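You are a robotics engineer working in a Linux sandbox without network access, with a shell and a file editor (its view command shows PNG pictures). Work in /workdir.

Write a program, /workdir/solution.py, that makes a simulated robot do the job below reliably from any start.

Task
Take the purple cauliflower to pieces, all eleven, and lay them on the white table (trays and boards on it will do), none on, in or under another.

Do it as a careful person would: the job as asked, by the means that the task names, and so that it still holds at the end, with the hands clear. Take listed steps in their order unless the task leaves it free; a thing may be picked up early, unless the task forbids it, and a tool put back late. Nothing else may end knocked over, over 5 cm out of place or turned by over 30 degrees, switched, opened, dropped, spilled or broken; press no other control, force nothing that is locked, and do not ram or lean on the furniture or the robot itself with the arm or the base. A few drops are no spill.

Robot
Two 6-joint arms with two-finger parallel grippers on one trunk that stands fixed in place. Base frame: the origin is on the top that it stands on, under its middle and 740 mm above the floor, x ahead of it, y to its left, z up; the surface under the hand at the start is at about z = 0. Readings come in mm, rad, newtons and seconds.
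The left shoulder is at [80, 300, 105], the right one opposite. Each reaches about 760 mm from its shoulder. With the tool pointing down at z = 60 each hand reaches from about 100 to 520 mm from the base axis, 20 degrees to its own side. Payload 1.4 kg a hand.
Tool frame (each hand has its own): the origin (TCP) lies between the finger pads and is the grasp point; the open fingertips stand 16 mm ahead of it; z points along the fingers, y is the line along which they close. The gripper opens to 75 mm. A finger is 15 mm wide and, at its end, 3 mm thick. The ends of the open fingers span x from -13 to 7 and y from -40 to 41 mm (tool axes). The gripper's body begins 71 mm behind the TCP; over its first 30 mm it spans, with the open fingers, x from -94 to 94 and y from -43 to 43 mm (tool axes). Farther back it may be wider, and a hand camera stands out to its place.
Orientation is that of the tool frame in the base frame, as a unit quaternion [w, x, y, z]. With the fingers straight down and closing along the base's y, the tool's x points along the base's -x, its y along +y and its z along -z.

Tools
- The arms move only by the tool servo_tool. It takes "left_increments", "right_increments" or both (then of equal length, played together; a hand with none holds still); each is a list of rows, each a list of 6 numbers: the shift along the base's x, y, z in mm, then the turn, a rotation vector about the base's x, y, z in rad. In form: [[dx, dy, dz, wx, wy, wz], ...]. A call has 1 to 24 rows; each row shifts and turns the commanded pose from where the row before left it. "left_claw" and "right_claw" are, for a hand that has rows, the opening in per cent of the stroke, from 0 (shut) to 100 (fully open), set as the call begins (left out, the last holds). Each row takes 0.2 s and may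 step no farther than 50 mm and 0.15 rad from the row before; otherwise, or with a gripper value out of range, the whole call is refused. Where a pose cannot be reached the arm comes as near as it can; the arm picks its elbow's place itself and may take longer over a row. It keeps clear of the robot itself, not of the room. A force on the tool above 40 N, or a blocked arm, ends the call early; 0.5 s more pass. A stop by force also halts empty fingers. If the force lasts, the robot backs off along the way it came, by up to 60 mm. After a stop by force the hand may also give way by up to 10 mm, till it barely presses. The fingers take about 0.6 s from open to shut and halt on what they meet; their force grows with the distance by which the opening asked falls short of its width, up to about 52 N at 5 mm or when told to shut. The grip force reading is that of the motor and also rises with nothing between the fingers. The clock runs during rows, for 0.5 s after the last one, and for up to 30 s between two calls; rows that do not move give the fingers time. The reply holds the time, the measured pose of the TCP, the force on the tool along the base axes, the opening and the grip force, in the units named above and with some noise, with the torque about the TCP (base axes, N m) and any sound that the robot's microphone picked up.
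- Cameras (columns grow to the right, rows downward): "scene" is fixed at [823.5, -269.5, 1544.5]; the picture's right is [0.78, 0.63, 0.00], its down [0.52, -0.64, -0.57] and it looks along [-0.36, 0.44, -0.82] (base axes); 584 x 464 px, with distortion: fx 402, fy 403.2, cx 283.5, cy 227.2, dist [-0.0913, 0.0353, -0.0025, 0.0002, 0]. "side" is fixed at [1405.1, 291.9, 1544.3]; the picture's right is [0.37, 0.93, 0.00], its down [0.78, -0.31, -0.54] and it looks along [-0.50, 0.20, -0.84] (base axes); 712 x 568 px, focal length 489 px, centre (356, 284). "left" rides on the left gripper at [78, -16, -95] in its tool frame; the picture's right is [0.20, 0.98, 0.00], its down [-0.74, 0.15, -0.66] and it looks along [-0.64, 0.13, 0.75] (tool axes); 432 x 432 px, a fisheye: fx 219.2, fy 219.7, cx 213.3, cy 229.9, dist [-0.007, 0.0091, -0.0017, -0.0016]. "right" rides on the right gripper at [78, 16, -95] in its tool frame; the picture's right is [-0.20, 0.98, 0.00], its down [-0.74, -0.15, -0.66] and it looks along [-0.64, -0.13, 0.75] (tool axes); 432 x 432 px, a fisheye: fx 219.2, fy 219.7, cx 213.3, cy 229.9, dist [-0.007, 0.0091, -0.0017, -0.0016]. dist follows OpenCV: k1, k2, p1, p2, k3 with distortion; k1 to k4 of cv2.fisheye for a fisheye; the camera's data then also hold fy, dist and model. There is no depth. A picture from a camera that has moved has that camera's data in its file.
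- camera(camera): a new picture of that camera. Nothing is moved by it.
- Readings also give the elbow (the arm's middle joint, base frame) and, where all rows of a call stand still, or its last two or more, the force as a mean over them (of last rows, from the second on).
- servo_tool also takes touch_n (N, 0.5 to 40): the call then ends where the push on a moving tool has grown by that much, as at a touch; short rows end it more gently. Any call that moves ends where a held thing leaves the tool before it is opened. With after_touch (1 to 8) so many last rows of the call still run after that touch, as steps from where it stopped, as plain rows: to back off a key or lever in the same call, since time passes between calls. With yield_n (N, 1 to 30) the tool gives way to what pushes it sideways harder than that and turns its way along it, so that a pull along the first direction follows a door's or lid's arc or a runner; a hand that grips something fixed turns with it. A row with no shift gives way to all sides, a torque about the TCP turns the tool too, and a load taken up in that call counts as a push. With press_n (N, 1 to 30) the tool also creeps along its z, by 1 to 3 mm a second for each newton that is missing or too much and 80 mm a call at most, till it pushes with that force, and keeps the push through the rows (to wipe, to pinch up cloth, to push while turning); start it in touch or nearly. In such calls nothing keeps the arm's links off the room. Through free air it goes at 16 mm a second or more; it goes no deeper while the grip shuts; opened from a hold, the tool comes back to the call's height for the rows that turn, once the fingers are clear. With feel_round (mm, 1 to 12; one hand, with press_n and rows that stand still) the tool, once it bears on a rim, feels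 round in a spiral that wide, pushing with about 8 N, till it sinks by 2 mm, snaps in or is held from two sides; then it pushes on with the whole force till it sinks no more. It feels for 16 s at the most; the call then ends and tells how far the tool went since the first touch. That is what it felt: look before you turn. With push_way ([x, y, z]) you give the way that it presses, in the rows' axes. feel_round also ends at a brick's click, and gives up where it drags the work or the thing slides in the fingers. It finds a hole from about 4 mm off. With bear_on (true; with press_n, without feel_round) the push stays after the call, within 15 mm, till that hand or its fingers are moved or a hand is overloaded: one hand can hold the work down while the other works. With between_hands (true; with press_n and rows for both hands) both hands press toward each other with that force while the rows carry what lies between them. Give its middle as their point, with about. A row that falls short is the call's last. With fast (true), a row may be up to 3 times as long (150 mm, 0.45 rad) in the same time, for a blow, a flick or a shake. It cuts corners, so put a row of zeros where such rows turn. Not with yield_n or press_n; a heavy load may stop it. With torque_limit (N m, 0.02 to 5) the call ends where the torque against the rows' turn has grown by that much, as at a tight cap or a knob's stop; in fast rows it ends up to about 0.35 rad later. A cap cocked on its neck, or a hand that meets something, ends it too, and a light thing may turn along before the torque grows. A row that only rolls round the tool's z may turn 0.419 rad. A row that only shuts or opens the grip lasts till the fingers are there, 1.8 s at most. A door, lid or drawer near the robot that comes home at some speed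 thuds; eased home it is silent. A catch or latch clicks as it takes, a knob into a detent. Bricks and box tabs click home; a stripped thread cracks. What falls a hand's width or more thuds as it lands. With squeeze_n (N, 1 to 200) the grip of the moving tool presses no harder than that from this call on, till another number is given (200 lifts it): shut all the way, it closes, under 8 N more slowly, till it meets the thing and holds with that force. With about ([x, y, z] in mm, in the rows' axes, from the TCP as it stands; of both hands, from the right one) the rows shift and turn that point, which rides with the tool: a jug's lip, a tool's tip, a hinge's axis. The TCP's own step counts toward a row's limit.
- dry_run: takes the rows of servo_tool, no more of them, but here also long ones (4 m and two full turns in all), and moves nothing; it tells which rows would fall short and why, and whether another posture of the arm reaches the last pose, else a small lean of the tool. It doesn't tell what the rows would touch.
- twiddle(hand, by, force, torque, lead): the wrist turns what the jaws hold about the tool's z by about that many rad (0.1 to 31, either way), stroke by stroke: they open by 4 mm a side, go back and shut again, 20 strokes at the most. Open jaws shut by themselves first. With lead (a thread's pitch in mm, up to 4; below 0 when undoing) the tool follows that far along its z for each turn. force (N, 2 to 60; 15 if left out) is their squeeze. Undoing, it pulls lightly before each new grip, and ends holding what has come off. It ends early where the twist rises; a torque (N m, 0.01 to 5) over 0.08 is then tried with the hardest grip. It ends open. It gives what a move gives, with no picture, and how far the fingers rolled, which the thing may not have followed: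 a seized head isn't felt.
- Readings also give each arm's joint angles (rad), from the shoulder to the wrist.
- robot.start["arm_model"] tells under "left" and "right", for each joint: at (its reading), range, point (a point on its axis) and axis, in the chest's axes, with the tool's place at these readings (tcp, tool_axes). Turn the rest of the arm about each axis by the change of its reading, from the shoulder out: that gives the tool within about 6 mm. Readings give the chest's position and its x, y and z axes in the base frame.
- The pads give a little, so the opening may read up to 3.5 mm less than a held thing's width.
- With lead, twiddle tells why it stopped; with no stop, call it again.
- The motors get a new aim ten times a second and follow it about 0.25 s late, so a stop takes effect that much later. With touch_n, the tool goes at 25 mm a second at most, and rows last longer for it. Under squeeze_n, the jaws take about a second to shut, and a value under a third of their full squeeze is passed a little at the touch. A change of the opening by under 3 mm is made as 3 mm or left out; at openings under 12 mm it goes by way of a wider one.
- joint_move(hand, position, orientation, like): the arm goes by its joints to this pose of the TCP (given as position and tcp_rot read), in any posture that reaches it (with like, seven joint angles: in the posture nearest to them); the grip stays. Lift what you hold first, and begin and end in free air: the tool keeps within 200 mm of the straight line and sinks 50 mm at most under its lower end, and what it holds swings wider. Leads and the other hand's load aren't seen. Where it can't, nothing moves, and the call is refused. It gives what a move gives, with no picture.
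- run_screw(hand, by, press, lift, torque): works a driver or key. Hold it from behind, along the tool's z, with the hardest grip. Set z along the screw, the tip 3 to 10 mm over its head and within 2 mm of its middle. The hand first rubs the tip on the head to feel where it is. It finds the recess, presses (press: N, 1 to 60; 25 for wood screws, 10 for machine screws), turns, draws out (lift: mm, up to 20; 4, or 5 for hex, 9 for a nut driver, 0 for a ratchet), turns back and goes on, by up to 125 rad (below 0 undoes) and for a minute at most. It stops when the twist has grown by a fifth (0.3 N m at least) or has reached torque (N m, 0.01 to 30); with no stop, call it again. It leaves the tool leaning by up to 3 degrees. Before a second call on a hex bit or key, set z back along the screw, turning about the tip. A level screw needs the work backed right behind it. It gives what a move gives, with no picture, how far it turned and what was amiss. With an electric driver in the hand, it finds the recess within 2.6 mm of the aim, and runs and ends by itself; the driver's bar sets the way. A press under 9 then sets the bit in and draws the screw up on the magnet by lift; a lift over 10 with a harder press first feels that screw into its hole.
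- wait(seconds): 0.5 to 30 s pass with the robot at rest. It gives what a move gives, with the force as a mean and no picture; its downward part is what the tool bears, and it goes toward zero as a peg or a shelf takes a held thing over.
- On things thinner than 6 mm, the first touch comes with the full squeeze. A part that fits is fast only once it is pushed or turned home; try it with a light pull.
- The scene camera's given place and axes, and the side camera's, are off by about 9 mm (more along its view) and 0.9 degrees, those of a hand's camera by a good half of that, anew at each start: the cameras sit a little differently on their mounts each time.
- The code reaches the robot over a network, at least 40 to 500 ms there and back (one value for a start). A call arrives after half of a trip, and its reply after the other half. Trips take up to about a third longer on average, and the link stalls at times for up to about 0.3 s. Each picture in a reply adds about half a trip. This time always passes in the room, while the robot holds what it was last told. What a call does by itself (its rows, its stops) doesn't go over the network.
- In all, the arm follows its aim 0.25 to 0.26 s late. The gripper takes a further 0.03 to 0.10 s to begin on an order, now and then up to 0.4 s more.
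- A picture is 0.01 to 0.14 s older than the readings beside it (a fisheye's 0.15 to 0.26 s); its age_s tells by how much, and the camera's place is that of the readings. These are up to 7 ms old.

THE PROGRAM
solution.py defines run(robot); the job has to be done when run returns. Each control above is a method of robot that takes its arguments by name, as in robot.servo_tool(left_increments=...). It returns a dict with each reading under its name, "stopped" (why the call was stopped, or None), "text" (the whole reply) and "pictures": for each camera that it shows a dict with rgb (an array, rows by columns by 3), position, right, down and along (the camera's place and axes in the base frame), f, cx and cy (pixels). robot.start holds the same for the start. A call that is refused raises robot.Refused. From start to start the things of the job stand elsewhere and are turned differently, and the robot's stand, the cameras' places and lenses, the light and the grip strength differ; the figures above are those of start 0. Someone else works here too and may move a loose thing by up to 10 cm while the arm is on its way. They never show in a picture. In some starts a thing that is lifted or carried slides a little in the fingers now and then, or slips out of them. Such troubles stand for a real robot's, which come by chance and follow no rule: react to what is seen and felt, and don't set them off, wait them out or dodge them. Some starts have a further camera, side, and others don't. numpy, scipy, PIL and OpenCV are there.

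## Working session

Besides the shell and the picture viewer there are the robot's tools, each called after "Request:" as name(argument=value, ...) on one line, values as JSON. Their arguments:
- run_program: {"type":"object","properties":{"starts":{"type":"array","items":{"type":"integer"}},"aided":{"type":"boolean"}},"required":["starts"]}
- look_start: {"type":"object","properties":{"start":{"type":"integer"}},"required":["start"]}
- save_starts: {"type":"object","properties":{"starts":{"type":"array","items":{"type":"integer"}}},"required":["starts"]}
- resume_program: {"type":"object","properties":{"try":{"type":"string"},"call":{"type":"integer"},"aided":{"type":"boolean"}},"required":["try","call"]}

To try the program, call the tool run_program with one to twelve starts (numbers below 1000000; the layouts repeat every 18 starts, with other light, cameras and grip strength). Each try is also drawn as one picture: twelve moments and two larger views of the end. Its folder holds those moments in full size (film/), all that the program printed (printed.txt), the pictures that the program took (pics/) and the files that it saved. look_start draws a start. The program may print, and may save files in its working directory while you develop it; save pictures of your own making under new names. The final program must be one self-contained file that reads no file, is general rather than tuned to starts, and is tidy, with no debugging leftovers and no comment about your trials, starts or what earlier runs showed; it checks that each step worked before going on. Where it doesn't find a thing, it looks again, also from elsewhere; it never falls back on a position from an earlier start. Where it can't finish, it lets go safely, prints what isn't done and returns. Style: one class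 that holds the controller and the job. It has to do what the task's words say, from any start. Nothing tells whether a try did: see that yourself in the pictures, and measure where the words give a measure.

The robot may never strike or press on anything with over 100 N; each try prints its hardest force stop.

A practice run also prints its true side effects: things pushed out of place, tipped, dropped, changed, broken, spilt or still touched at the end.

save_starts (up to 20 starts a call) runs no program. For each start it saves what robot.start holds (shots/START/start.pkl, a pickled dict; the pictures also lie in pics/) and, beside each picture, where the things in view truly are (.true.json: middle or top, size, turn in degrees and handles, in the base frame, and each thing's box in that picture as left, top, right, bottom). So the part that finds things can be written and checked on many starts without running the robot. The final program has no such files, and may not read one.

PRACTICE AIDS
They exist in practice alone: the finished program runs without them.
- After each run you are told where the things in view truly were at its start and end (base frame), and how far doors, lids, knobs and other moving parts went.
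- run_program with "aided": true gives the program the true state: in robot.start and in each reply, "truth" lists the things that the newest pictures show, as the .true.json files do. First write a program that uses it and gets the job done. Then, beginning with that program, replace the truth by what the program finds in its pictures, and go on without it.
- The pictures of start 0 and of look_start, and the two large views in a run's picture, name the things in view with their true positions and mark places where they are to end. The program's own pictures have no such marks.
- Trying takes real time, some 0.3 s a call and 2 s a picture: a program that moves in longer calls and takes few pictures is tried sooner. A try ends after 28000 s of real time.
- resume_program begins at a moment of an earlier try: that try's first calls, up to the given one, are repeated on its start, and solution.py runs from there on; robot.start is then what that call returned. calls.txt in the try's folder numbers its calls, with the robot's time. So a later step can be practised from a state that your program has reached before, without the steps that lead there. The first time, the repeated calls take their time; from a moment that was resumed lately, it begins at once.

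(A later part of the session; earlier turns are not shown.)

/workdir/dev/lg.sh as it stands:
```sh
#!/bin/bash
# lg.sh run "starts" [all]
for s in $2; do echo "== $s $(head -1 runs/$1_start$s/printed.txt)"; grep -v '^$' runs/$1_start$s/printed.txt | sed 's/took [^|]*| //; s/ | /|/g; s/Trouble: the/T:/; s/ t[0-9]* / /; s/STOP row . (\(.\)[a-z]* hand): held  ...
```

```bash
cd /workdir; mkdir -p tmp/b136; for s in 54 55 56 57 58 59 60 61 62 63 64 65; do k=$(head -1 runs/136_start$s/printed.txt | cut -d' ' -f2); cp tmp/f_$k.pkl tmp/m_$k.png tmp/b136/ 2>/dev/null; done; W=330 bash dev/lg.sh 136 "54 55 56 57 58 59" all
```

```text
== 54 key d3086
key d3086
@0 ABCDEFGHIJK: new 482,79|id l 482,79,30 True 0.68 435,123,12 yaw3 up 0.00,0.00,1.00|cal 1,0,0,0,0,0 0,0,1,3,2,-1 mount 2:-2,3,-6 1:-6,-11,6|
@8 ABCDEFGHIJK: TURN|Dl f7.1 s-1 c12|28,-38,75/25,-2,83 g35|l0.65 -2,14,-1 1° |yaw-114|
@27 ABCDEFGHIJK: TURN|Dr f1.8 s1 c73|28,-35,71/25,-2,78 g32|r0.78 3,-12,6 2° |yaw-154|
@48 ABCDEFGHIJK: Dl f0.4 s-1 c1|21,-34,70/18,0,78 g31|w10 21,-31,66 g34|w12 17,-26,62 g34|w12 13,-21,60 g33|<pop>|w13 10,-17,56 g32|l0.70 -7,19,-21 3° |lay 455,254|
@85 ABCEFGHIJK: Gl f1.8 s1 c2|l0.57 -3,-4,9 1° |-14,-10,70/10,-10,76 g22|g20|l0.17 8,17,3 11° |
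@106 ABCEFGHIJK: st1 323,2,110 up1.0|Kr f0.0 s-1|16,-15,-1/16,-15,40 g38|g37|hold 0.61 -1,3,-1 0,1,-1° g37.0|
@130 ABCEFGHIJK: hold 0.64 -1,3,-1 -2,0,-3° g37.0|st5 265,-118,171 up0.3|Gl f0.0 s1|-13,-16,67/13,-17,75 g24|g21|<pop>|+F23 (21:19) g21,37|lay 330,254|
@166 ABCEFHIJK: hold 0.54 0,2,-2 0,2,-3° g36.8|st5 188,-15,138 up0.4|Bl f0.0 s-1|71,-15,43/48,-16,67 g30|w12 65,-14,36 g30|<pop>|w12 50,-1,31 g28|g26|+F8 (0:3) g26,36|new 380,253|lay 288,148|
@196 ACEFHIJK: hold 0.63 1,2,-3 0,6,-4° g36.5|st7 239,-79,180 up0.4|Il f0.0 s1|-30,-17,23/-2,-17,36 g29|g24|<pop>|+F19 (17:16) g21,36|lay 568,239|
@229 ACEFHJK: hold 0.64 1,1,-1 2,5,-5° g36.5|st7 360,19,187 up0.8|Al f0.4 s-1|57,-11,1/57,-12,32 g28|g26|SECURE|hold 0.56 -1,2,2 -1,-1,-2° g38.5|<pop>|+F19 (17:18) g26,38|lay 500,137|
@270 CEFHJK: hold 0.81 -5,2,6 -4,-3,-7° g37.8|st8 364,-55,189 up0.7|Cl f1.6 s-1|46,-26,1/46,-26,37 g33|g30|LEFTl|<pop, thud>|+F21 (19:18) g0,38|T: floret slipped out of the fingers
@301 CEFHJK: INSPECT|HOLD 0.89 -4,2,5 -3,-1,-7° g37.5|st1 384,-4,95 up0.8|CENSUS EFHJK|0.64|
@306 EFHJK: hold 0.83 -4,1,5 -2,0,-6° g37.5|st6 245,-40,155 up0.5|El f0.0 s-1|45,-43,29/15,-33,47 g33|g29|<pop>|+F21 (19:19) g29,37|lay 391,132|
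@339 FHJK: hold 0.78 -4,1,5 -2,1,-7° g37.2|st8 427,-41,146 up0.1|Fl f0.5 s-1|l0.38!|l0.64 4,-6,3 1° |28,-42,1/28,-42,32 g27|g26|<pop>|+F27 (25:29) g23,37|lay 184,134|
@376 HJK: r0.91 -8,-4,1 10° |hold 0.91 1,0,-1 1,11,-8° g37.0|st10 339,-26,280 up0.7|Hl f1.9 s-1|-3,-47,3/-3,-47,48 g42|g38|<pop>|+F21 (19:20) g38,37|Trouble: no free way
@404 JK: lay 473,27|
@412 JK: INSPECT|HOLD 0.92 0,0,0 2,12,-8° g37.0|st1 463,1,88 up0.9|0.68|
@420 JK: hold 0.94 -1,-1,0 3,12,-8° g37.0|st7 485,5,164 up-0.0|Jl f0.1 s-1|-14,-37,6/-14,-37,44 g35|g33|<pop>|+F21 (19:19) g33,37|lay 267,46|
@456 K: INSPECT|HOLD 0.69 0,-2,2 6,12,-7° g37.0|st1 489,0,96 up0.9|0.00|
@463 K: 
@464 K: lay 477,-110|
END @472 cpu73 K
== 55 key d5071
key d5071
@0 ABCDEFGHIJK: new 205,-45|id l 205,-45,30 True 0.64 161,-24,11 yaw91 up -0.01,0.01,1.00|cal 1,1,-1,2,2,-2 3,1,0,1,2,-1 mount 3:8,0,-3 2:4,4,7|
@8 ABCDEFGHIJK: Dl f0.4 s1 c0|21,-36,69/18,-2,76 g32|w10 19,-32,64 g35|<pop>|w12 15,-24,59 g34|l0.53 -11,8,-33 5° |lay 467,255|
@39 ABCEFGHIJK: Gr f0.0 s-1 c0|-14,-13,66/13,-14,73 g24|g22|r0.48 3,-2,-2 4° |
@62 ABCEFGHIJK: st1 360,-17,109 up1.0|Kl f0.0 s1|18,-21,-5/18,-21,36 g38|g37|l0.68 0,-11,-1 9° |HOLD 0.68 -1,-2,-6 -6,-7,3° g36.7|SECURE|hold 0.68 0,-3,1 1,1,0° g37.2|
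@98 ABCEFGHIJK: hold 0.71 0,-2,0 0,1,0° g37.2|st5 241,12,213 up0.7|Gr f0.0 s1|-16,-19,65/10,-19,71 g24|g21|<pop>|+F23 (21:19) g21,37|lay 497,-255|
@136 ABCEFHIJK: hold 0.69 -1,-2,1 0,1,-1° g36.5|st6 341,66,123 up0.4|Br f0.0 s-1|66,-17,37/44,-19,62 g31|<pop>|w12 49,-11,27 g31|g27|+F8 (0:1) g27,36|lay 395,-246|
@167 ACEFHIJK: hold 0.71 -2,-2,0 -3,0,-1° g36.5|st9 173,17,190 up0.6|Ir f0.4 s1|-32,-17,20/-3,-15,33 g29|g23|LEFTr|+F21 (19:16) g0,36|T: floret slipped out of the fingers
@199 ACEFHIJK: INSPECT|hold 0.57 -1,0,0 -4,2,-3° g36.1|st1 278,4,90 up0.9|0.60|
@204 ACEFHIJK: hold 0.71 0,-1,0 -7,2,-1° g36.1|st10 412,-11,189 up0.4|Ir f0.0 s1|-36,-24,15/-2,-23,31 g36|g26|LEFTr|+F19 (17:14) g0,36|T: floret slipped out of the fingers
@237 ACEFHIJK: INSPECT|hold 0.54 -2,2,2 -7,5,-5° g35.7|st1 379,10,80 up0.9|0.54|
@243 ACEFHIJK: hold 0.80 -1,0,1 -8,4,-4° g35.7|st10 413,22,187 up0.4|Ir f0.4 s1|-33,-22,17/2,-20,30 g34|g24|SECURE|HOLD 0.59 -7,-3,5 8,1,-3° g36.9|hold 0.69 4,-2,-2 -3,1,2° g36.5|<pop>|+F21 (19:17) g22,36|lay 510,-146|
@297 ACEFHJK: l0.58 -5,1,4 5° |hold 0.58 0,1,0 -8,-1,0° g35.7|st5 322,31,113 up0.2|Ar f0.0 s1|r0.54 0,-1,-7 2° |56,-13,1/56,-13,33 g29|g26|<pop>|+F21 (19:20) g26,36|lay 292,-203|
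@332 CEFHJK: hold 0.87 3,0,-3 -9,1,-2° g35.7|st11 383,29,106 up0.2|Cr f5.1 s1|47,-24,3/47,-24,40 g34|g31|<pop>|+F23 (21:22) g31,36|lay 400,-139|
@368 EFHJK: hold 0.75 3,0,-3 -9,0,-2° g35.7|st6 244,64,227 up0.9|Er f0.0 s-1|44,-41,32/13,-30,51 g35|g31|<pop>|+F21 (19:20) g31,36|new 458,-122|lay 473,-46|
@401 FHJK: hold 0.78 3,1,-2 -11,0,-1° g35.7|st9 290,70,199 up0.5|Fr f1.9 s-1|19,-48,4/19,-48,37 g30|g30|-(26:25) g32,35|T: floret does not come off
@439 FHJK: INSPECT|l0.90 -5,-2,4 8° |HOLD 0.90 -1,4,-4 -16,-7,-2° g34.8|st1 311,12,91 up1.0|0.57|
@445 FHJK: hold 0.79 -1,4,-3 -16,-7,-1° g34.6|st8 231,-14,237 up0.9|Fr f0.7 s-1|27,-44,3/27,-44,37 g31|g28|-(26:28) g28,34|T: floret does not come off
@483 FHJK: INSPECT|HOLD 0.86 0,5,-5 -20,-8,-1° g33.8|st1 273,-5,86 up1.0|0.67|
@489 FHJK: HOLD 0.78 -1,5,-4 -21,-8,-1° g33.8|st9 208,-18,228 up0.8|Fr f0.5 s-1|22,-46,3/22,-45,37 g31|g28|SECURE|HOLD 0.84 -3,-1,4 -2,-2,-2° g35.1|HOLD 0.85 -2,-2,5 -1,0,-2° g35.5|-(27:34) g24,32|T: floret does not come off
T: arm did not arrive
@545 FHJK: INSPECT|l0.77 -9,-2,-6 23° |HOLD 0.77 -8,-7,2 4,-23,0° g33.4|T: arm did not arrive
@547 FHJK: INSPECT|l0.82 0,7,12 25° |HOLD 0.82 -5,4,6 -12,-4,-7° g33.4|T: arm did not arrive
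@550 FHJK: INSPECT|HOLD 0.82 -5,5,6 -13,-5,-7° g33.4|st1 290,5,89 up0.9|0.66|
@558 FHJK: hold 0.74 -4,4,6 -13,-4,-8° g33.4|st10 230,11,285 up0.8|Fr f0.7 s-1|24,-43,5/24,-43,38 g30|g29|SECURE|l0.82 -5,-4,5 10° |hold 0.81 0,-2,-2 -1,0,-1° g36.5|-(27:25) g32,34|T: floret does not come off
@603 FHJK: 
END @603 cpu94 FHJK
== 56 key d6192
key d6192
@0 ABCDEFGHIJK: new 195,6|id l 195,6,30 True 0.68 195,-31,13 yaw114 up 0.01,0.01,1.00|r0.67 26,15,1 6° |cal 3,0,-1,-2,2,0 -1,1,0,4,2,0 mount 2:4,0,-3 2:-7,-5,0|
@8 ABCDEFGHIJK: Dl f0.4 s1 c0|24,-34,69/21,0,77 g33|<pop>|w10 18,-30,62 g34|l0.54 -11,4,-33 1° |lay 336,145|
@36 ABCEFGHIJK: Gr f0.4 s-1 c0|-14,-12,71/12,-12,78 g23|g21|r0.43 2,1,2 4° |
@58 ABCEFGHIJK: r0.46 1,-6,-4 3° |st1 385,-14,106 up1.0|Kl f0.0 s1|18,-16,-1/18,-16,40 g38|g37|hold 0.69 0,-2,0 -1,-1,0° g36.6|
@84 ABCEFGHIJK: hold 0.70 0,-2,0 -1,0,0° g36.3|st5 180,47,217 up0.8|Gr f0.0 s1|-15,-18,70/9,-18,76 g22|g19|<pop>|+F21 (19:18) g19,36|lay 432,-236|
@120 ABCEFHIJK: hold 0.56 0,-2,0 1,1,-2° g36.3|st6 330,67,130 up0.4|Br f0.0 s-1|69,-15,40/47,-17,64 g30|w12 62,-15,31 g30|<pop>|w12 45,-5,26 g29|g26|+F8 (0:1) g26,36|lay 536,-259|
@151 ACEFHIJK: hold 0.77 -1,-2,0 -3,-4,-1° g35.9|st9 199,7,204 up0.7|Ir f0.0 s1|-32,-20,24/-2,-19,38 g30|g24|<pop>|+F21 (19:16) g18,36|lay 323,-208|
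@186 ACEFHJK: hold 0.63 -1,-1,0 -3,0,-2° g35.9|st5 308,43,112 up0.3|Ar f0.0 s1|57,-10,1/57,-10,31 g26|g25|SECURE|hold 0.73 4,-2,0 0,1,0° g36.6|<pop>|+F21 (19:19) g25,36|lay 511,-155|
@230 CEFHJK: hold 0.86 8,-2,-4 0,3,-2° g35.9|st11 314,15,123 up0.3|Cr f5.0 s1|49,-25,1/49,-26,38 g34|g30|<pop>|+F21 (19:20) g29,36|new 273,-183|lay 276,-63|
@265 EFHJK: l0.90 -9,-1,3 14° |hold 0.90 2,0,-4 -5,-10,-5° g35.5|st6 256,45,244 up0.9|Er f0.0 s-1|44,-40,34/15,-31,51 g32|g30|<pop>|+F24 (21:19) g30,36|lay 404,-130|
@301 FHJK: hold 0.64 2,1,-3 -9,-11,-2° g35.5|st8 248,-1,291 up0.9|Fr f0.7 s-1|26,-41,4/26,-40,34 g27|g26|BLOCKEDr|pull False F23 (21:20) g26,36|T: floret does not come off
@334 FHJK: INSPECT|HOLD 0.76 3,0,-3 -7,-10,-4° g35.5|st1 288,5,80 up1.0|0.67|
@341 FHJK: hold 0.61 2,2,-2 -11,-10,-2° g35.5|st8 245,-7,283 up0.9|Fr f0.7 s-1|26,-44,4/26,-44,36 g29|g27|BLOCKEDr|pull False F23 (21:22) g26,35|T: floret does not come off
@375 FHJK: INSPECT|hold 0.81 4,0,-3 -8,-10,-3° g34.8|st1 310,2,80 up1.0|0.77|
@382 FHJK: hold 0.64 2,2,-1 -12,-10,-2° g34.8|st8 244,-10,263 up0.9|Fr f0.7 s-1|24,-43,3/25,-42,35 g29|g26|SECURE|hold 0.76 1,-2,-1 -1,2,-2° g35.1|BLOCKEDr|pull False F27 (25:26) g26,34|T: floret does not come off
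@426 FHJK: INSPECT|HOLD 0.80 2,-1,-3 -7,4,-3° g34.4|st1 301,-1,85 up1.0|0.74|
@430 FHJK: hold 0.70 1,0,-3 -9,3,-3° g34.4|st14 221,-17,316 up0.9|Fr f4.7 s-1|28,-43,4/28,-43,36 g29|g27|BLOCKEDr|pull False F27 (25:25) g26,34|T: floret does not come off
@466 FHJK: INSPECT|HOLD 0.76 1,0,-2 -8,3,-4° g34.0|st1 295,8,79 up1.0|0.71|
@473 FHJK: hold 0.70 0,1,-2 -10,2,-3° g34.0|st10 282,70,184 up0.4|Fr f1.9 s-1|22,-45,2/22,-45,34 g30|g27|-(26:27) g26,34|T: floret does not come off
@514 FHJK: INSPECT|HOLD 0.89 -1,1,-1 -10,1,-4° g34.0|st1 269,5,92 up0.9|0.67|
@520 FHJK: hold 0.73 -1,2,-1 -11,1,-4° g34.0|st10 304,53,254 up0.3|Fr f0.5 s-1|19,-47,1/20,-47,33 g29|g26|SECURE|hold 0.88 4,-2,1 -1,1,-3° g35.1|-(26:25) g30,33|T: floret does not come off
@569 FHJK: INSPECT|l0.90 -2,0,10 18° |HOLD 0.90 2,4,-4 -19,-1,-2° g32.9|st1 271,13,87 up0.9|0.65|
@575 FHJK: HOLD 0.75 1,4,-4 -20,-2,-1° g32.9|st8 238,59,236 up0.9|Fr f0.7 s-1|23,-45,1/24,-44,33 g28|g26|SECURE|hold 0.78 -1,-2,0 -1,1,-2° g34.8|BLOCKEDr|pull False F27 (25:27) g27,34|T: floret does not come off
@622 FHJK: INSPECT|HOLD 0.80 -2,0,-2 -8,-1,-4° g33.7|st1 270,10,81 up0.9|0.68|
@628 FHJK: hold 0.78 -3,1,-1 -10,-1,-2° g33.7|st8 206,-5,272 up0.9|Fr f0.7 s-1|24,-44,2/24,-44,34 g29|g26|BLOCKEDr|pull False F25 (23:21) g26,34|T: floret does not come off
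@659 FHJK: 
END @659 cpu95 FHJK
== 57 key d593
key d593
@0 ABCDEFGHIJK: new 209,64|id l 209,64,30 True 0.70 164,65,11 yaw91 up -0.01,0.00,1.00|cal -1,0,0,3,2,0 0,0,1,2,0,1 mount 3:5,0,2 2:-3,1,2|
@8 ABCDEFGHIJK: Dl f0.4 s1 c0|25,-35,72/22,-3,78 g30|w10 25,-32,66 g33|w12 19,-29,65 g35|w12 15,-25,64 g36|w13 9,-20,63 g36|<pop>|w14 2,-15,59 g35|l0.49 -5,5,-37 2° |lay 347,195|
@43 ABCEFGHIJK: Gr f0.4 s-1 c0|-10,-18,72/14,-18,78 g22|g21|LEFTr|T: fingers slid off
@68 ABCEFGHIJK: new 209,60|id l 209,60,30 True 0.75 155,53,10 yaw68 up -0.02,-0.02,1.00|
@72 ABCEFGHIJK: Gr f0.0 s-1 c0|-12,-12,67/15,-13,74 g25|g22|r0.50 6,-1,-4 5° |
@96 ABCEFGHIJK: r0.50 -2,-6,-2 2° |st1 369,-7,106 up1.0|Kl f0.0 s1|18,-17,0/18,-17,40 g37|g36|hold 0.69 0,-3,1 -1,-1,0° g36.2|
@117 ABCEFGHIJK: INSPECT|hold 0.69 0,-2,2 -2,-1,0° g36.2|st1 333,3,83 up0.9|0.64|
@126 ABCEFGHIJK: hold 0.79 0,-3,2 -2,-1,0° g36.0|st5 214,37,212 up0.8|Gr f0.0 s1|-15,-16,72/9,-16,78 g23|g19|<pop>|+F21 (19:18) g19,36|lay 435,-226|
@161 ABCEFHIJK: hold 0.59 0,-2,1 -2,-1,0° g36.0|st6 335,67,132 up0.4|Br f0.0 s-1|69,-18,38/46,-19,63 g31|<pop>|w12 51,-12,30 g30|g27|+F8 (0:3) g27,36|lay 548,-239|
@190 ACEFHIJK: hold 0.66 -1,-2,2 -4,-2,-1° g35.8|st9 374,-24,158 up0.5|Ir f0.0 s1|-35,-24,17/0,-23,33 g36|g24|LEFTr|+F21 (19:18) g0,36|T: floret slipped out of the fingers
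@223 ACEFHIJK: INSPECT|hold 0.70 -1,-1,2 -4,1,-2° g35.5|st1 353,2,83 up0.9|0.66|
@228 ACEFHIJK: hold 0.75 -1,-2,2 -5,1,-2° g35.5|st10 385,20,155 up0.5|Ir f0.0 s1|-34,-24,14/0,-23,30 g35|g28|LEFTr|+F21 (19:17) g0,35|T: floret slipped out of the fingers
@263 ACEFHIJK: INSPECT|hold 0.67 -1,-1,2 -5,1,-2° g35.3|st1 332,5,80 up0.9|0.66|
@269 ACEFHIJK: hold 0.75 -1,-1,2 -6,1,-3° g35.3|st9 410,10,176 up0.5|Ir f0.0 s1|-35,-21,16/-4,-21,31 g31|g23|SECURE|hold 0.76 3,-3,-1 1,1,0° g36.2|LEFTr|+F17 (14:14) g0,36|T: floret slipped out of the fingers
@310 ACEFHIJK: INSPECT|l0.62 5,-2,-3 4° |HOLD 0.62 7,-5,-5 4,4,-1° g36.0|st1 316,3,83 up0.9|0.60|
@317 ACEFHIJK: l0.78 -5,3,4 8° |hold 0.78 4,-2,-1 -3,1,1° g36.0|st13 164,17,178 up0.6|Ir f0.0 s1|-34,-25,20/0,-23,36 g34|g23|LEFTr|+F21 (19:16) g0,36|T: floret slipped out of the fingers
@350 ACEFHIJK: INSPECT|hold 0.57 3,-2,-1 0,2,-1° g35.8|st1 276,-5,97 up0.9|0.66|
@356 ACEFHIJK: hold 0.64 4,-2,-1 -5,2,1° g35.8|st13 191,29,215 up0.8|Ir f0.0 s1|-36,-24,23/-1,-24,38 g35|g23|LEFTr|+F23 (21:18) g0,36|T: floret slipped out of the fingers
@390 ACEFHIJK: INSPECT|hold 0.66 3,-1,-1 -7,2,1° g35.5|st1 258,4,97 up0.9|0.62|
@396 ACEFHIJK: hold 0.69 3,-1,0 -6,2,1° g35.5|st14 417,53,139 up0.5|Ir f0.0 s1|-34,-26,17/0,-25,33 g35|g28|SECURE|HOLD 0.75 5,-3,-1 1,1,0° g36.0|hold 0.74 1,-3,0 0,1,1° g35.8|<pop>|+F21 (19:17) g20,36|lay 326,-236|
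@448 ACEFHJK: hold 0.65 2,-3,0 -4,1,2° g35.5|st5 304,53,126 up0.3|Ar f0.0 s1|56,-13,-2/56,-13,34 g33|<pop>|g26|<pop>|+F21 (19:20) g25,35|T: arm did not arrive
@478 CEFHJK: new 320,-61 278,-199|lay 354,-133|
@486 CEFHJK: INSPECT|hold 0.85 1,-1,-1 -6,-3,-4° g35.0|st1 241,19,93 up0.9|CENSUS EFHJK|0.64|
@492 EFHJK: hold 0.75 1,-1,0 -5,-3,-4° g35.0|st5 223,46,236 up0.9|Er f0.0 s-1|43,-39,34/15,-29,50 g31|g30|<pop>|+F21 (19:19) g30,35|lay 511,-122|
@524 FHJK: hold 0.70 1,-1,-1 -7,-3,-3° g34.8|st10 239,19,296 up0.9|Fr f0.7 s-1|24,-45,5/24,-45,39 g31|g29|-(26:25) g30,35|T: floret does not come off
@559 FHJK: 
END @559 cpu102 FHJK
== 58 key d6726
key d6726
@0 ABCDEFGHIJK: new 207,6|id l 207,6,30 True 0.69 153,-5,11 yaw84 up -0.00,-0.01,1.00|cal 0,1,0,1,-1,0 1,0,-1,1,1,0 mount 3:8,-1,-14 2:4,1,-7|
@8 ABCDEFGHIJK: Dl f0.4 s1 c0|25,-36,71/22,-3,78 g32|<pop>|w10 23,-32,65 g33|l0.53 -7,0,-36 1° |lay 280,182|
@37 ABCEFGHIJK: Gr f0.0 s-1 c0|-16,-12,66/10,-12,73 g24|g22|r0.52 -3,2,4 3° |
@60 ABCEFGHIJK: r0.55 3,-5,-4 3° |st1 366,-16,101 up1.0|Kl f0.0 s1|17,-21,-3/18,-20,38 g38|g37|l0.74 -1,-10,0 9° |HOLD 0.74 -2,-2,-4 -5,-6,2° g36.6|SECURE|hold 0.78 1,-3,2 1,1,0° g37.7|
@94 ABCEFGHIJK: hold 0.75 0,-3,2 1,0,-1° g37.7|st5 439,51,129 up0.4|Gr f0.0 s1|-16,-18,66/11,-18,73 g24|g22|<pop>|+F23 (21:18) g22,37|lay 459,-258|
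@132 ABCEFHIJK: hold 0.76 -1,-2,2 -1,-4,-3° g36.6|st6 357,51,126 up0.4|Br f0.0 s-1|77,-17,37/45,-19,70 g43|w12 73,-17,36 g43|w12 72,-17,38 g40|w12 60,-15,38 g28|<pop>|w13 47,-3,31 g29|g27|+F10 (8:8) wig g27,37|lay 361,-212|
@168 ACEFHIJK: hold 0.79 0,-2,3 -3,0,-2° g36.6|st9 415,46,139 up0.5|Ir f0.0 s1|-36,-21,20/-2,-21,36 g34|g24|<pop>|+F19 (17:16) g21,36|lay 567,-247|
@201 ACEFHJK: hold 0.76 1,-1,2 -3,0,-3° g36.3|st5 301,34,115 up0.2|Ar f0.0 s1|57,-8,2/57,-8,31 g27|g25|SECURE|hold 0.74 3,-1,-2 0,1,0° g37.4|<pop>|+F19 (17:18) g25,37|new 504,-218|lay 539,-104|
@244 CEFHJK: hold 0.86 6,-2,-4 -1,2,-1° g37.0|st11 318,18,148 up-0.1|Cr f1.6 s-1|43,-28,3/44,-28,40 g34|g31|<pop>|+F21 (19:20) g30,37|lay 257,-180|
@276 EFHJK: hold 0.74 6,-2,-5 -4,-2,-2° g36.6|st6 230,48,217 up0.9|Er f0.0 s-1|44,-40,32/15,-30,50 g33|g30|<pop>|+F21 (19:20) g30,37|lay 414,-118|
@310 FHJK: hold 0.70 5,0,-3 -6,-2,-1° g36.6|st9 239,42,353 up0.9|Fr f0.7 s-1|25,-44,5/24,-44,37 g30|g27|-(26:24) g28,36|T: floret does not come off
@347 FHJK: INSPECT|HOLD 0.87 5,-1,-6 -7,-4,-3° g36.3|st1 312,5,83 up1.0|0.67|
@353 FHJK: hold 0.79 5,0,-6 -10,-4,-1° g36.3|st8 234,52,304 up1.0|Fr f0.7 s-1|26,-44,2/26,-44,36 g32|g27|BLOCKEDr|pull False F26 (26:26) g31,34|T: floret does not come off
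@392 FHJK: INSPECT|l0.83 -4,-2,8 16° |HOLD 0.83 2,3,-11 -25,-11,-1° g34.0|st1 263,5,82 up1.0|0.71|
@398 FHJK: HOLD 0.58 0,4,-10 -28,-11,0° g34.0|st7 281,31,193 up0.7|Fr f0.5 s-1|24,-45,3/24,-45,34 g28|g26|SECURE|hold 0.84 -1,-3,-1 0,1,-1° g36.6|-(26:27) g27,36|T: floret does not come off
@444 FHJK: INSPECT|hold 0.85 0,1,-4 -9,2,-4° g35.5|st1 328,-2,80 up1.0|0.67|
@451 FHJK: hold 0.63 0,1,-5 -12,2,-4° g35.5|st10 203,1,257 up0.9|Fr f0.7 s-1|24,-43,1/24,-43,34 g29|g27|-(26:26) g27,35|T: floret does not come off
@488 FHJK: INSPECT|HOLD 0.82 0,1,-4 -11,1,-5° g35.1|st1 258,6,82 up1.0|0.74|
@495 FHJK: hold 0.63 -2,2,-4 -13,-1,-3° g35.1|st9 216,5,268 up0.9|Fr f0.7 s-1|r0.55 3,-6,-2 0° |25,-43,1/25,-43,34 g30|g28|-(26:26) g28,35|T: floret does not come off
@533 FHJK: INSPECT|HOLD 0.78 0,2,-4 -13,0,-5° g34.8|st1 268,-8,76 up1.0|0.73|
@539 FHJK: hold 0.67 -1,2,-3 -15,0,-4° g34.8|st11 336,32,217 up0.5|Fr f0.5 s-1|24,-45,-1/24,-45,36 g33|g26|SECURE|hold 0.90 -1,-3,-1 1,0,0° g37.0|-(26:27) g29,36|T: floret does not come off
@586 FHJK: INSPECT|l0.92 1,-1,7 12° |HOLD 0.92 0,1,-6 -12,3,-3° g35.5|st1 316,19,82 up0.9|0.71|
@592 FHJK: hold 0.75 0,1,-6 -12,2,-3° g35.1|st11 196,3,242 up0.9|Fr f0.7 s-1|r0.59 2,-6,-2 0° |25,-43,1/25,-43,34 g30|g27|-(26:26) g29,34|T: floret does not come off
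@629 FHJK: INSPECT|HOLD 0.78 1,2,-7 -18,1,-3° g34.4|st1 315,0,80 up1.0|0.77|
@636 FHJK: HOLD 0.68 0,3,-7 -20,1,-3° g34.4|st7 208,-17,227 up0.9|Fr f0.7 s-1|r0.63 2,-6,0 1° |24,-43,2/25,-43,35 g30|g27|SECURE|hold 0.81 1,-1,0 -3,3,-3° g35.9|BLOCKEDr|pull False F25 (23:24) g25,33|T: floret does not come off
@681 FHJK: 
END @681 cpu99 FHJK
== 59 key d3135
key d3135
@0 ABCDEFGHIJK: new 205,-158|id l 205,-158,30 True 0.70 154,-147,11 yaw95 up -0.01,-0.00,1.00|r0.62 20,-14,-7 6° |cal 0,0,1,4,-1,-1 2,-1,-1,4,2,-1 mount 3:-6,-1,0 2:1,2,-4|
@8 ABCDEFGHIJK: TURN|Dl f0.4 s1 c0|27,-36,71/24,-1,78 g32|l0.67 -14,5,1 1° |yaw113|
@29 ABCDEFGHIJK: Dl f0.4 s1 c3|23,-36,72/20,-1,80 g33|w10 18,-30,67 g33|w12 10,-24,65 g35|w12 -2,-18,64 g35|w13 -14,-10,63 g35|<pop>|w14 -25,-2,62 g34|l0.55 -9,12,-42 1° |lay 425,249|
@65 ABCEFGHIJK: Gr f1.8 s-1 c2|-13,-15,69/10,-15,75 g21|g20|r0.43 5,-6,-1 4° |
@84 ABCEFGHIJK: r0.35!|r0.24!|st1 380,-23,112 up1.0|Kl f0.0 s1|17,-16,0/17,-16,40 g38|g37|hold 0.76 -1,-2,0 -1,0,0° g36.9|<pop>|
@112 ABCEFGHIJK: hold 0.74 -1,-2,0 -2,0,0° g36.9|st5 226,56,215 up0.8|Gr f0.0 s1|-13,-15,65/10,-15,70 g21|g20|<pop>|+F21 (19:18) g17,37|lay 501,-255|
@152 ABCEFHIJK: INSPECT|hold 0.47 -2,-2,-1 -1,-6,-2° g36.6|st1 254,16,91 up0.9|CENSUS ABCEFHJK|0.58|
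@159 ABCEFHJK: hold 0.66 -2,-2,-1 -1,-6,-2° g36.6|<thud>|st6 379,40,120 up0.4|Br f0.0 s-1|68,-10,39/47,-12,63 g29|w12 60,-9,35 g29|w12 57,-8,33 g29|w12 53,-5,31 g29|w13 51,-1,29 g28|<pop>|w14 43,14,26 g28|g26|+F10 (8:9) wig g26,37|lay 395,-247|
@197 ACEFHJK: INSPECT|l0.86 5,4,2 13° |hold 0.86 0,-2,0 -4,6,0° g36.3|st1 328,12,80 up0.9|0.63|
@204 ACEFHJK: hold 0.75 1,-2,0 -3,6,0° g36.3|st5 286,39,117 up0.3|Ar f0.0 s1|56,-10,-4/56,-10,32 g33|g32|SECURE|hold 0.74 0,-2,-2 -1,0,0° g37.5|<pop, pop>|+F27 (25:25) g25,37|new 438,-264|lay 466,-151|
@250 CEFHJK: INSPECT|HOLD 0.87 -1,0,-6 -6,-8,-7° g36.6|st1 271,9,87 up0.9|CENSUS EFHJK|0.62|
@257 EFHJK: hold 0.68 -2,1,-3 -8,-9,-5° g36.6|st5 238,20,212 up0.8|Er f0.0 s-1|44,-40,32/15,-30,51 g33|g30|<pop>|+F21 (19:18) g30,36|new 309,-110|lay 432,-48|
@293 FHJK: hold 0.52 1,1,-6 -9,-3,-4° g36.3|st8 219,61,317 up1.0|Fr f0.7 s-1|24,-46,2/25,-45,35 g30|g28|BLOCKEDr|pull False F27 (25:23) g28,36|T: floret does not come off
@328 FHJK: INSPECT|HOLD 0.78 -2,0,-6 -7,-8,-3° g36.3|st1 249,6,88 up0.9|0.68|
@334 FHJK: hold 0.58 0,2,-4 -13,-4,-4° g36.3|st8 225,15,266 up0.9|Fr f0.7 s-1|r0.58 4,-5,-2 0° |26,-44,4/26,-44,36 g30|g27|-(26:26) g28,36|T: floret does not come off
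@371 FHJK: INSPECT|HOLD 0.86 -1,0,-6 -10,-9,-3° g36.0|st1 286,4,79 up1.0|0.67|
@378 FHJK: hold 0.63 -3,1,-5 -12,-10,-2° g35.7|st9 251,20,272 up0.9|Fr f0.7 s-1|25,-43,4/25,-43,37 g30|g28|SECURE|hold 0.84 2,-3,-1 1,2,0° g36.9|-(26:25) g28,36|T: floret does not come off
@426 FHJK: INSPECT|HOLD 0.82 3,0,-5 -9,4,-3° g36.0|st1 284,-3,85 up1.0|0.70|
@433 FHJK: hold 0.68 2,1,-4 -11,3,-2° g35.7|st8 317,37,242 up0.4|Fr f0.5 s-1|22,-45,2/23,-45,33 g28|g26|-(26:25) g32,33|T: floret does not come off
@474 FHJK: INSPECT|l0.85 -5,-1,7 14° |HOLD 0.85 -2,4,-8 -24,-3,-2° g33.3|st1 301,8,83 up0.9|0.69|
@480 FHJK: HOLD 0.70 -1,3,-9 -25,-3,-1° g33.3|st8 235,-16,220 up0.8|Fr f0.7 s-1|25,-44,3/25,-44,35 g30|g28|SECURE|HOLD 0.83 -1,1,0 -11,2,-2° g34.5|HOLD 0.82 1,1,2 -10,2,-1° g34.8|<pop>|BLOCKEDr (hand on other arm)|pull False F27 (25:27) g35,34|T: floret does not come off
<thud>|
@538 FHJK: INSPECT|l0.59 -4,8,11 24° |HOLD 0.59 1,10,1 -33,7,-7° g33.0|st1 264,12,88 up1.0|CENSUS FJK|0.58|
@543 FJK: HOLD 0.65 1,11,2 -34,8,-8° g32.7|st6 375,23,142 up0.6|Fr f0.1 s-1|21,-45,1/21,-45,33 g29|g26|SECURE|HOLD 0.82 8,-3,-3 0,1,-1° g35.7|hold 0.84 -3,-2,-1 -1,0,0° g35.1|<pop>|+F21 (19:19) g24,34|lay 246,-201|
@599 JK: hold 0.82 -3,-2,-2 -3,2,-2° g34.5|st8 503,60,281 up0.8|Jr f0.5 s-1|-14,-35,8/-14,-35,46 g35|g33|<pop>|+F23 (21:22) g33,34|new 108,53|lay 249,51|
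@636 K: INSPECT|l0.45 0,3,6 9° |HOLD 0.45 -2,2,-1 -12,2,0° g33.9|st1 441,6,85 up1.0|0.00|
@644 K: 
@646 K: lay 559,223|
END @654 cpu97 K
```

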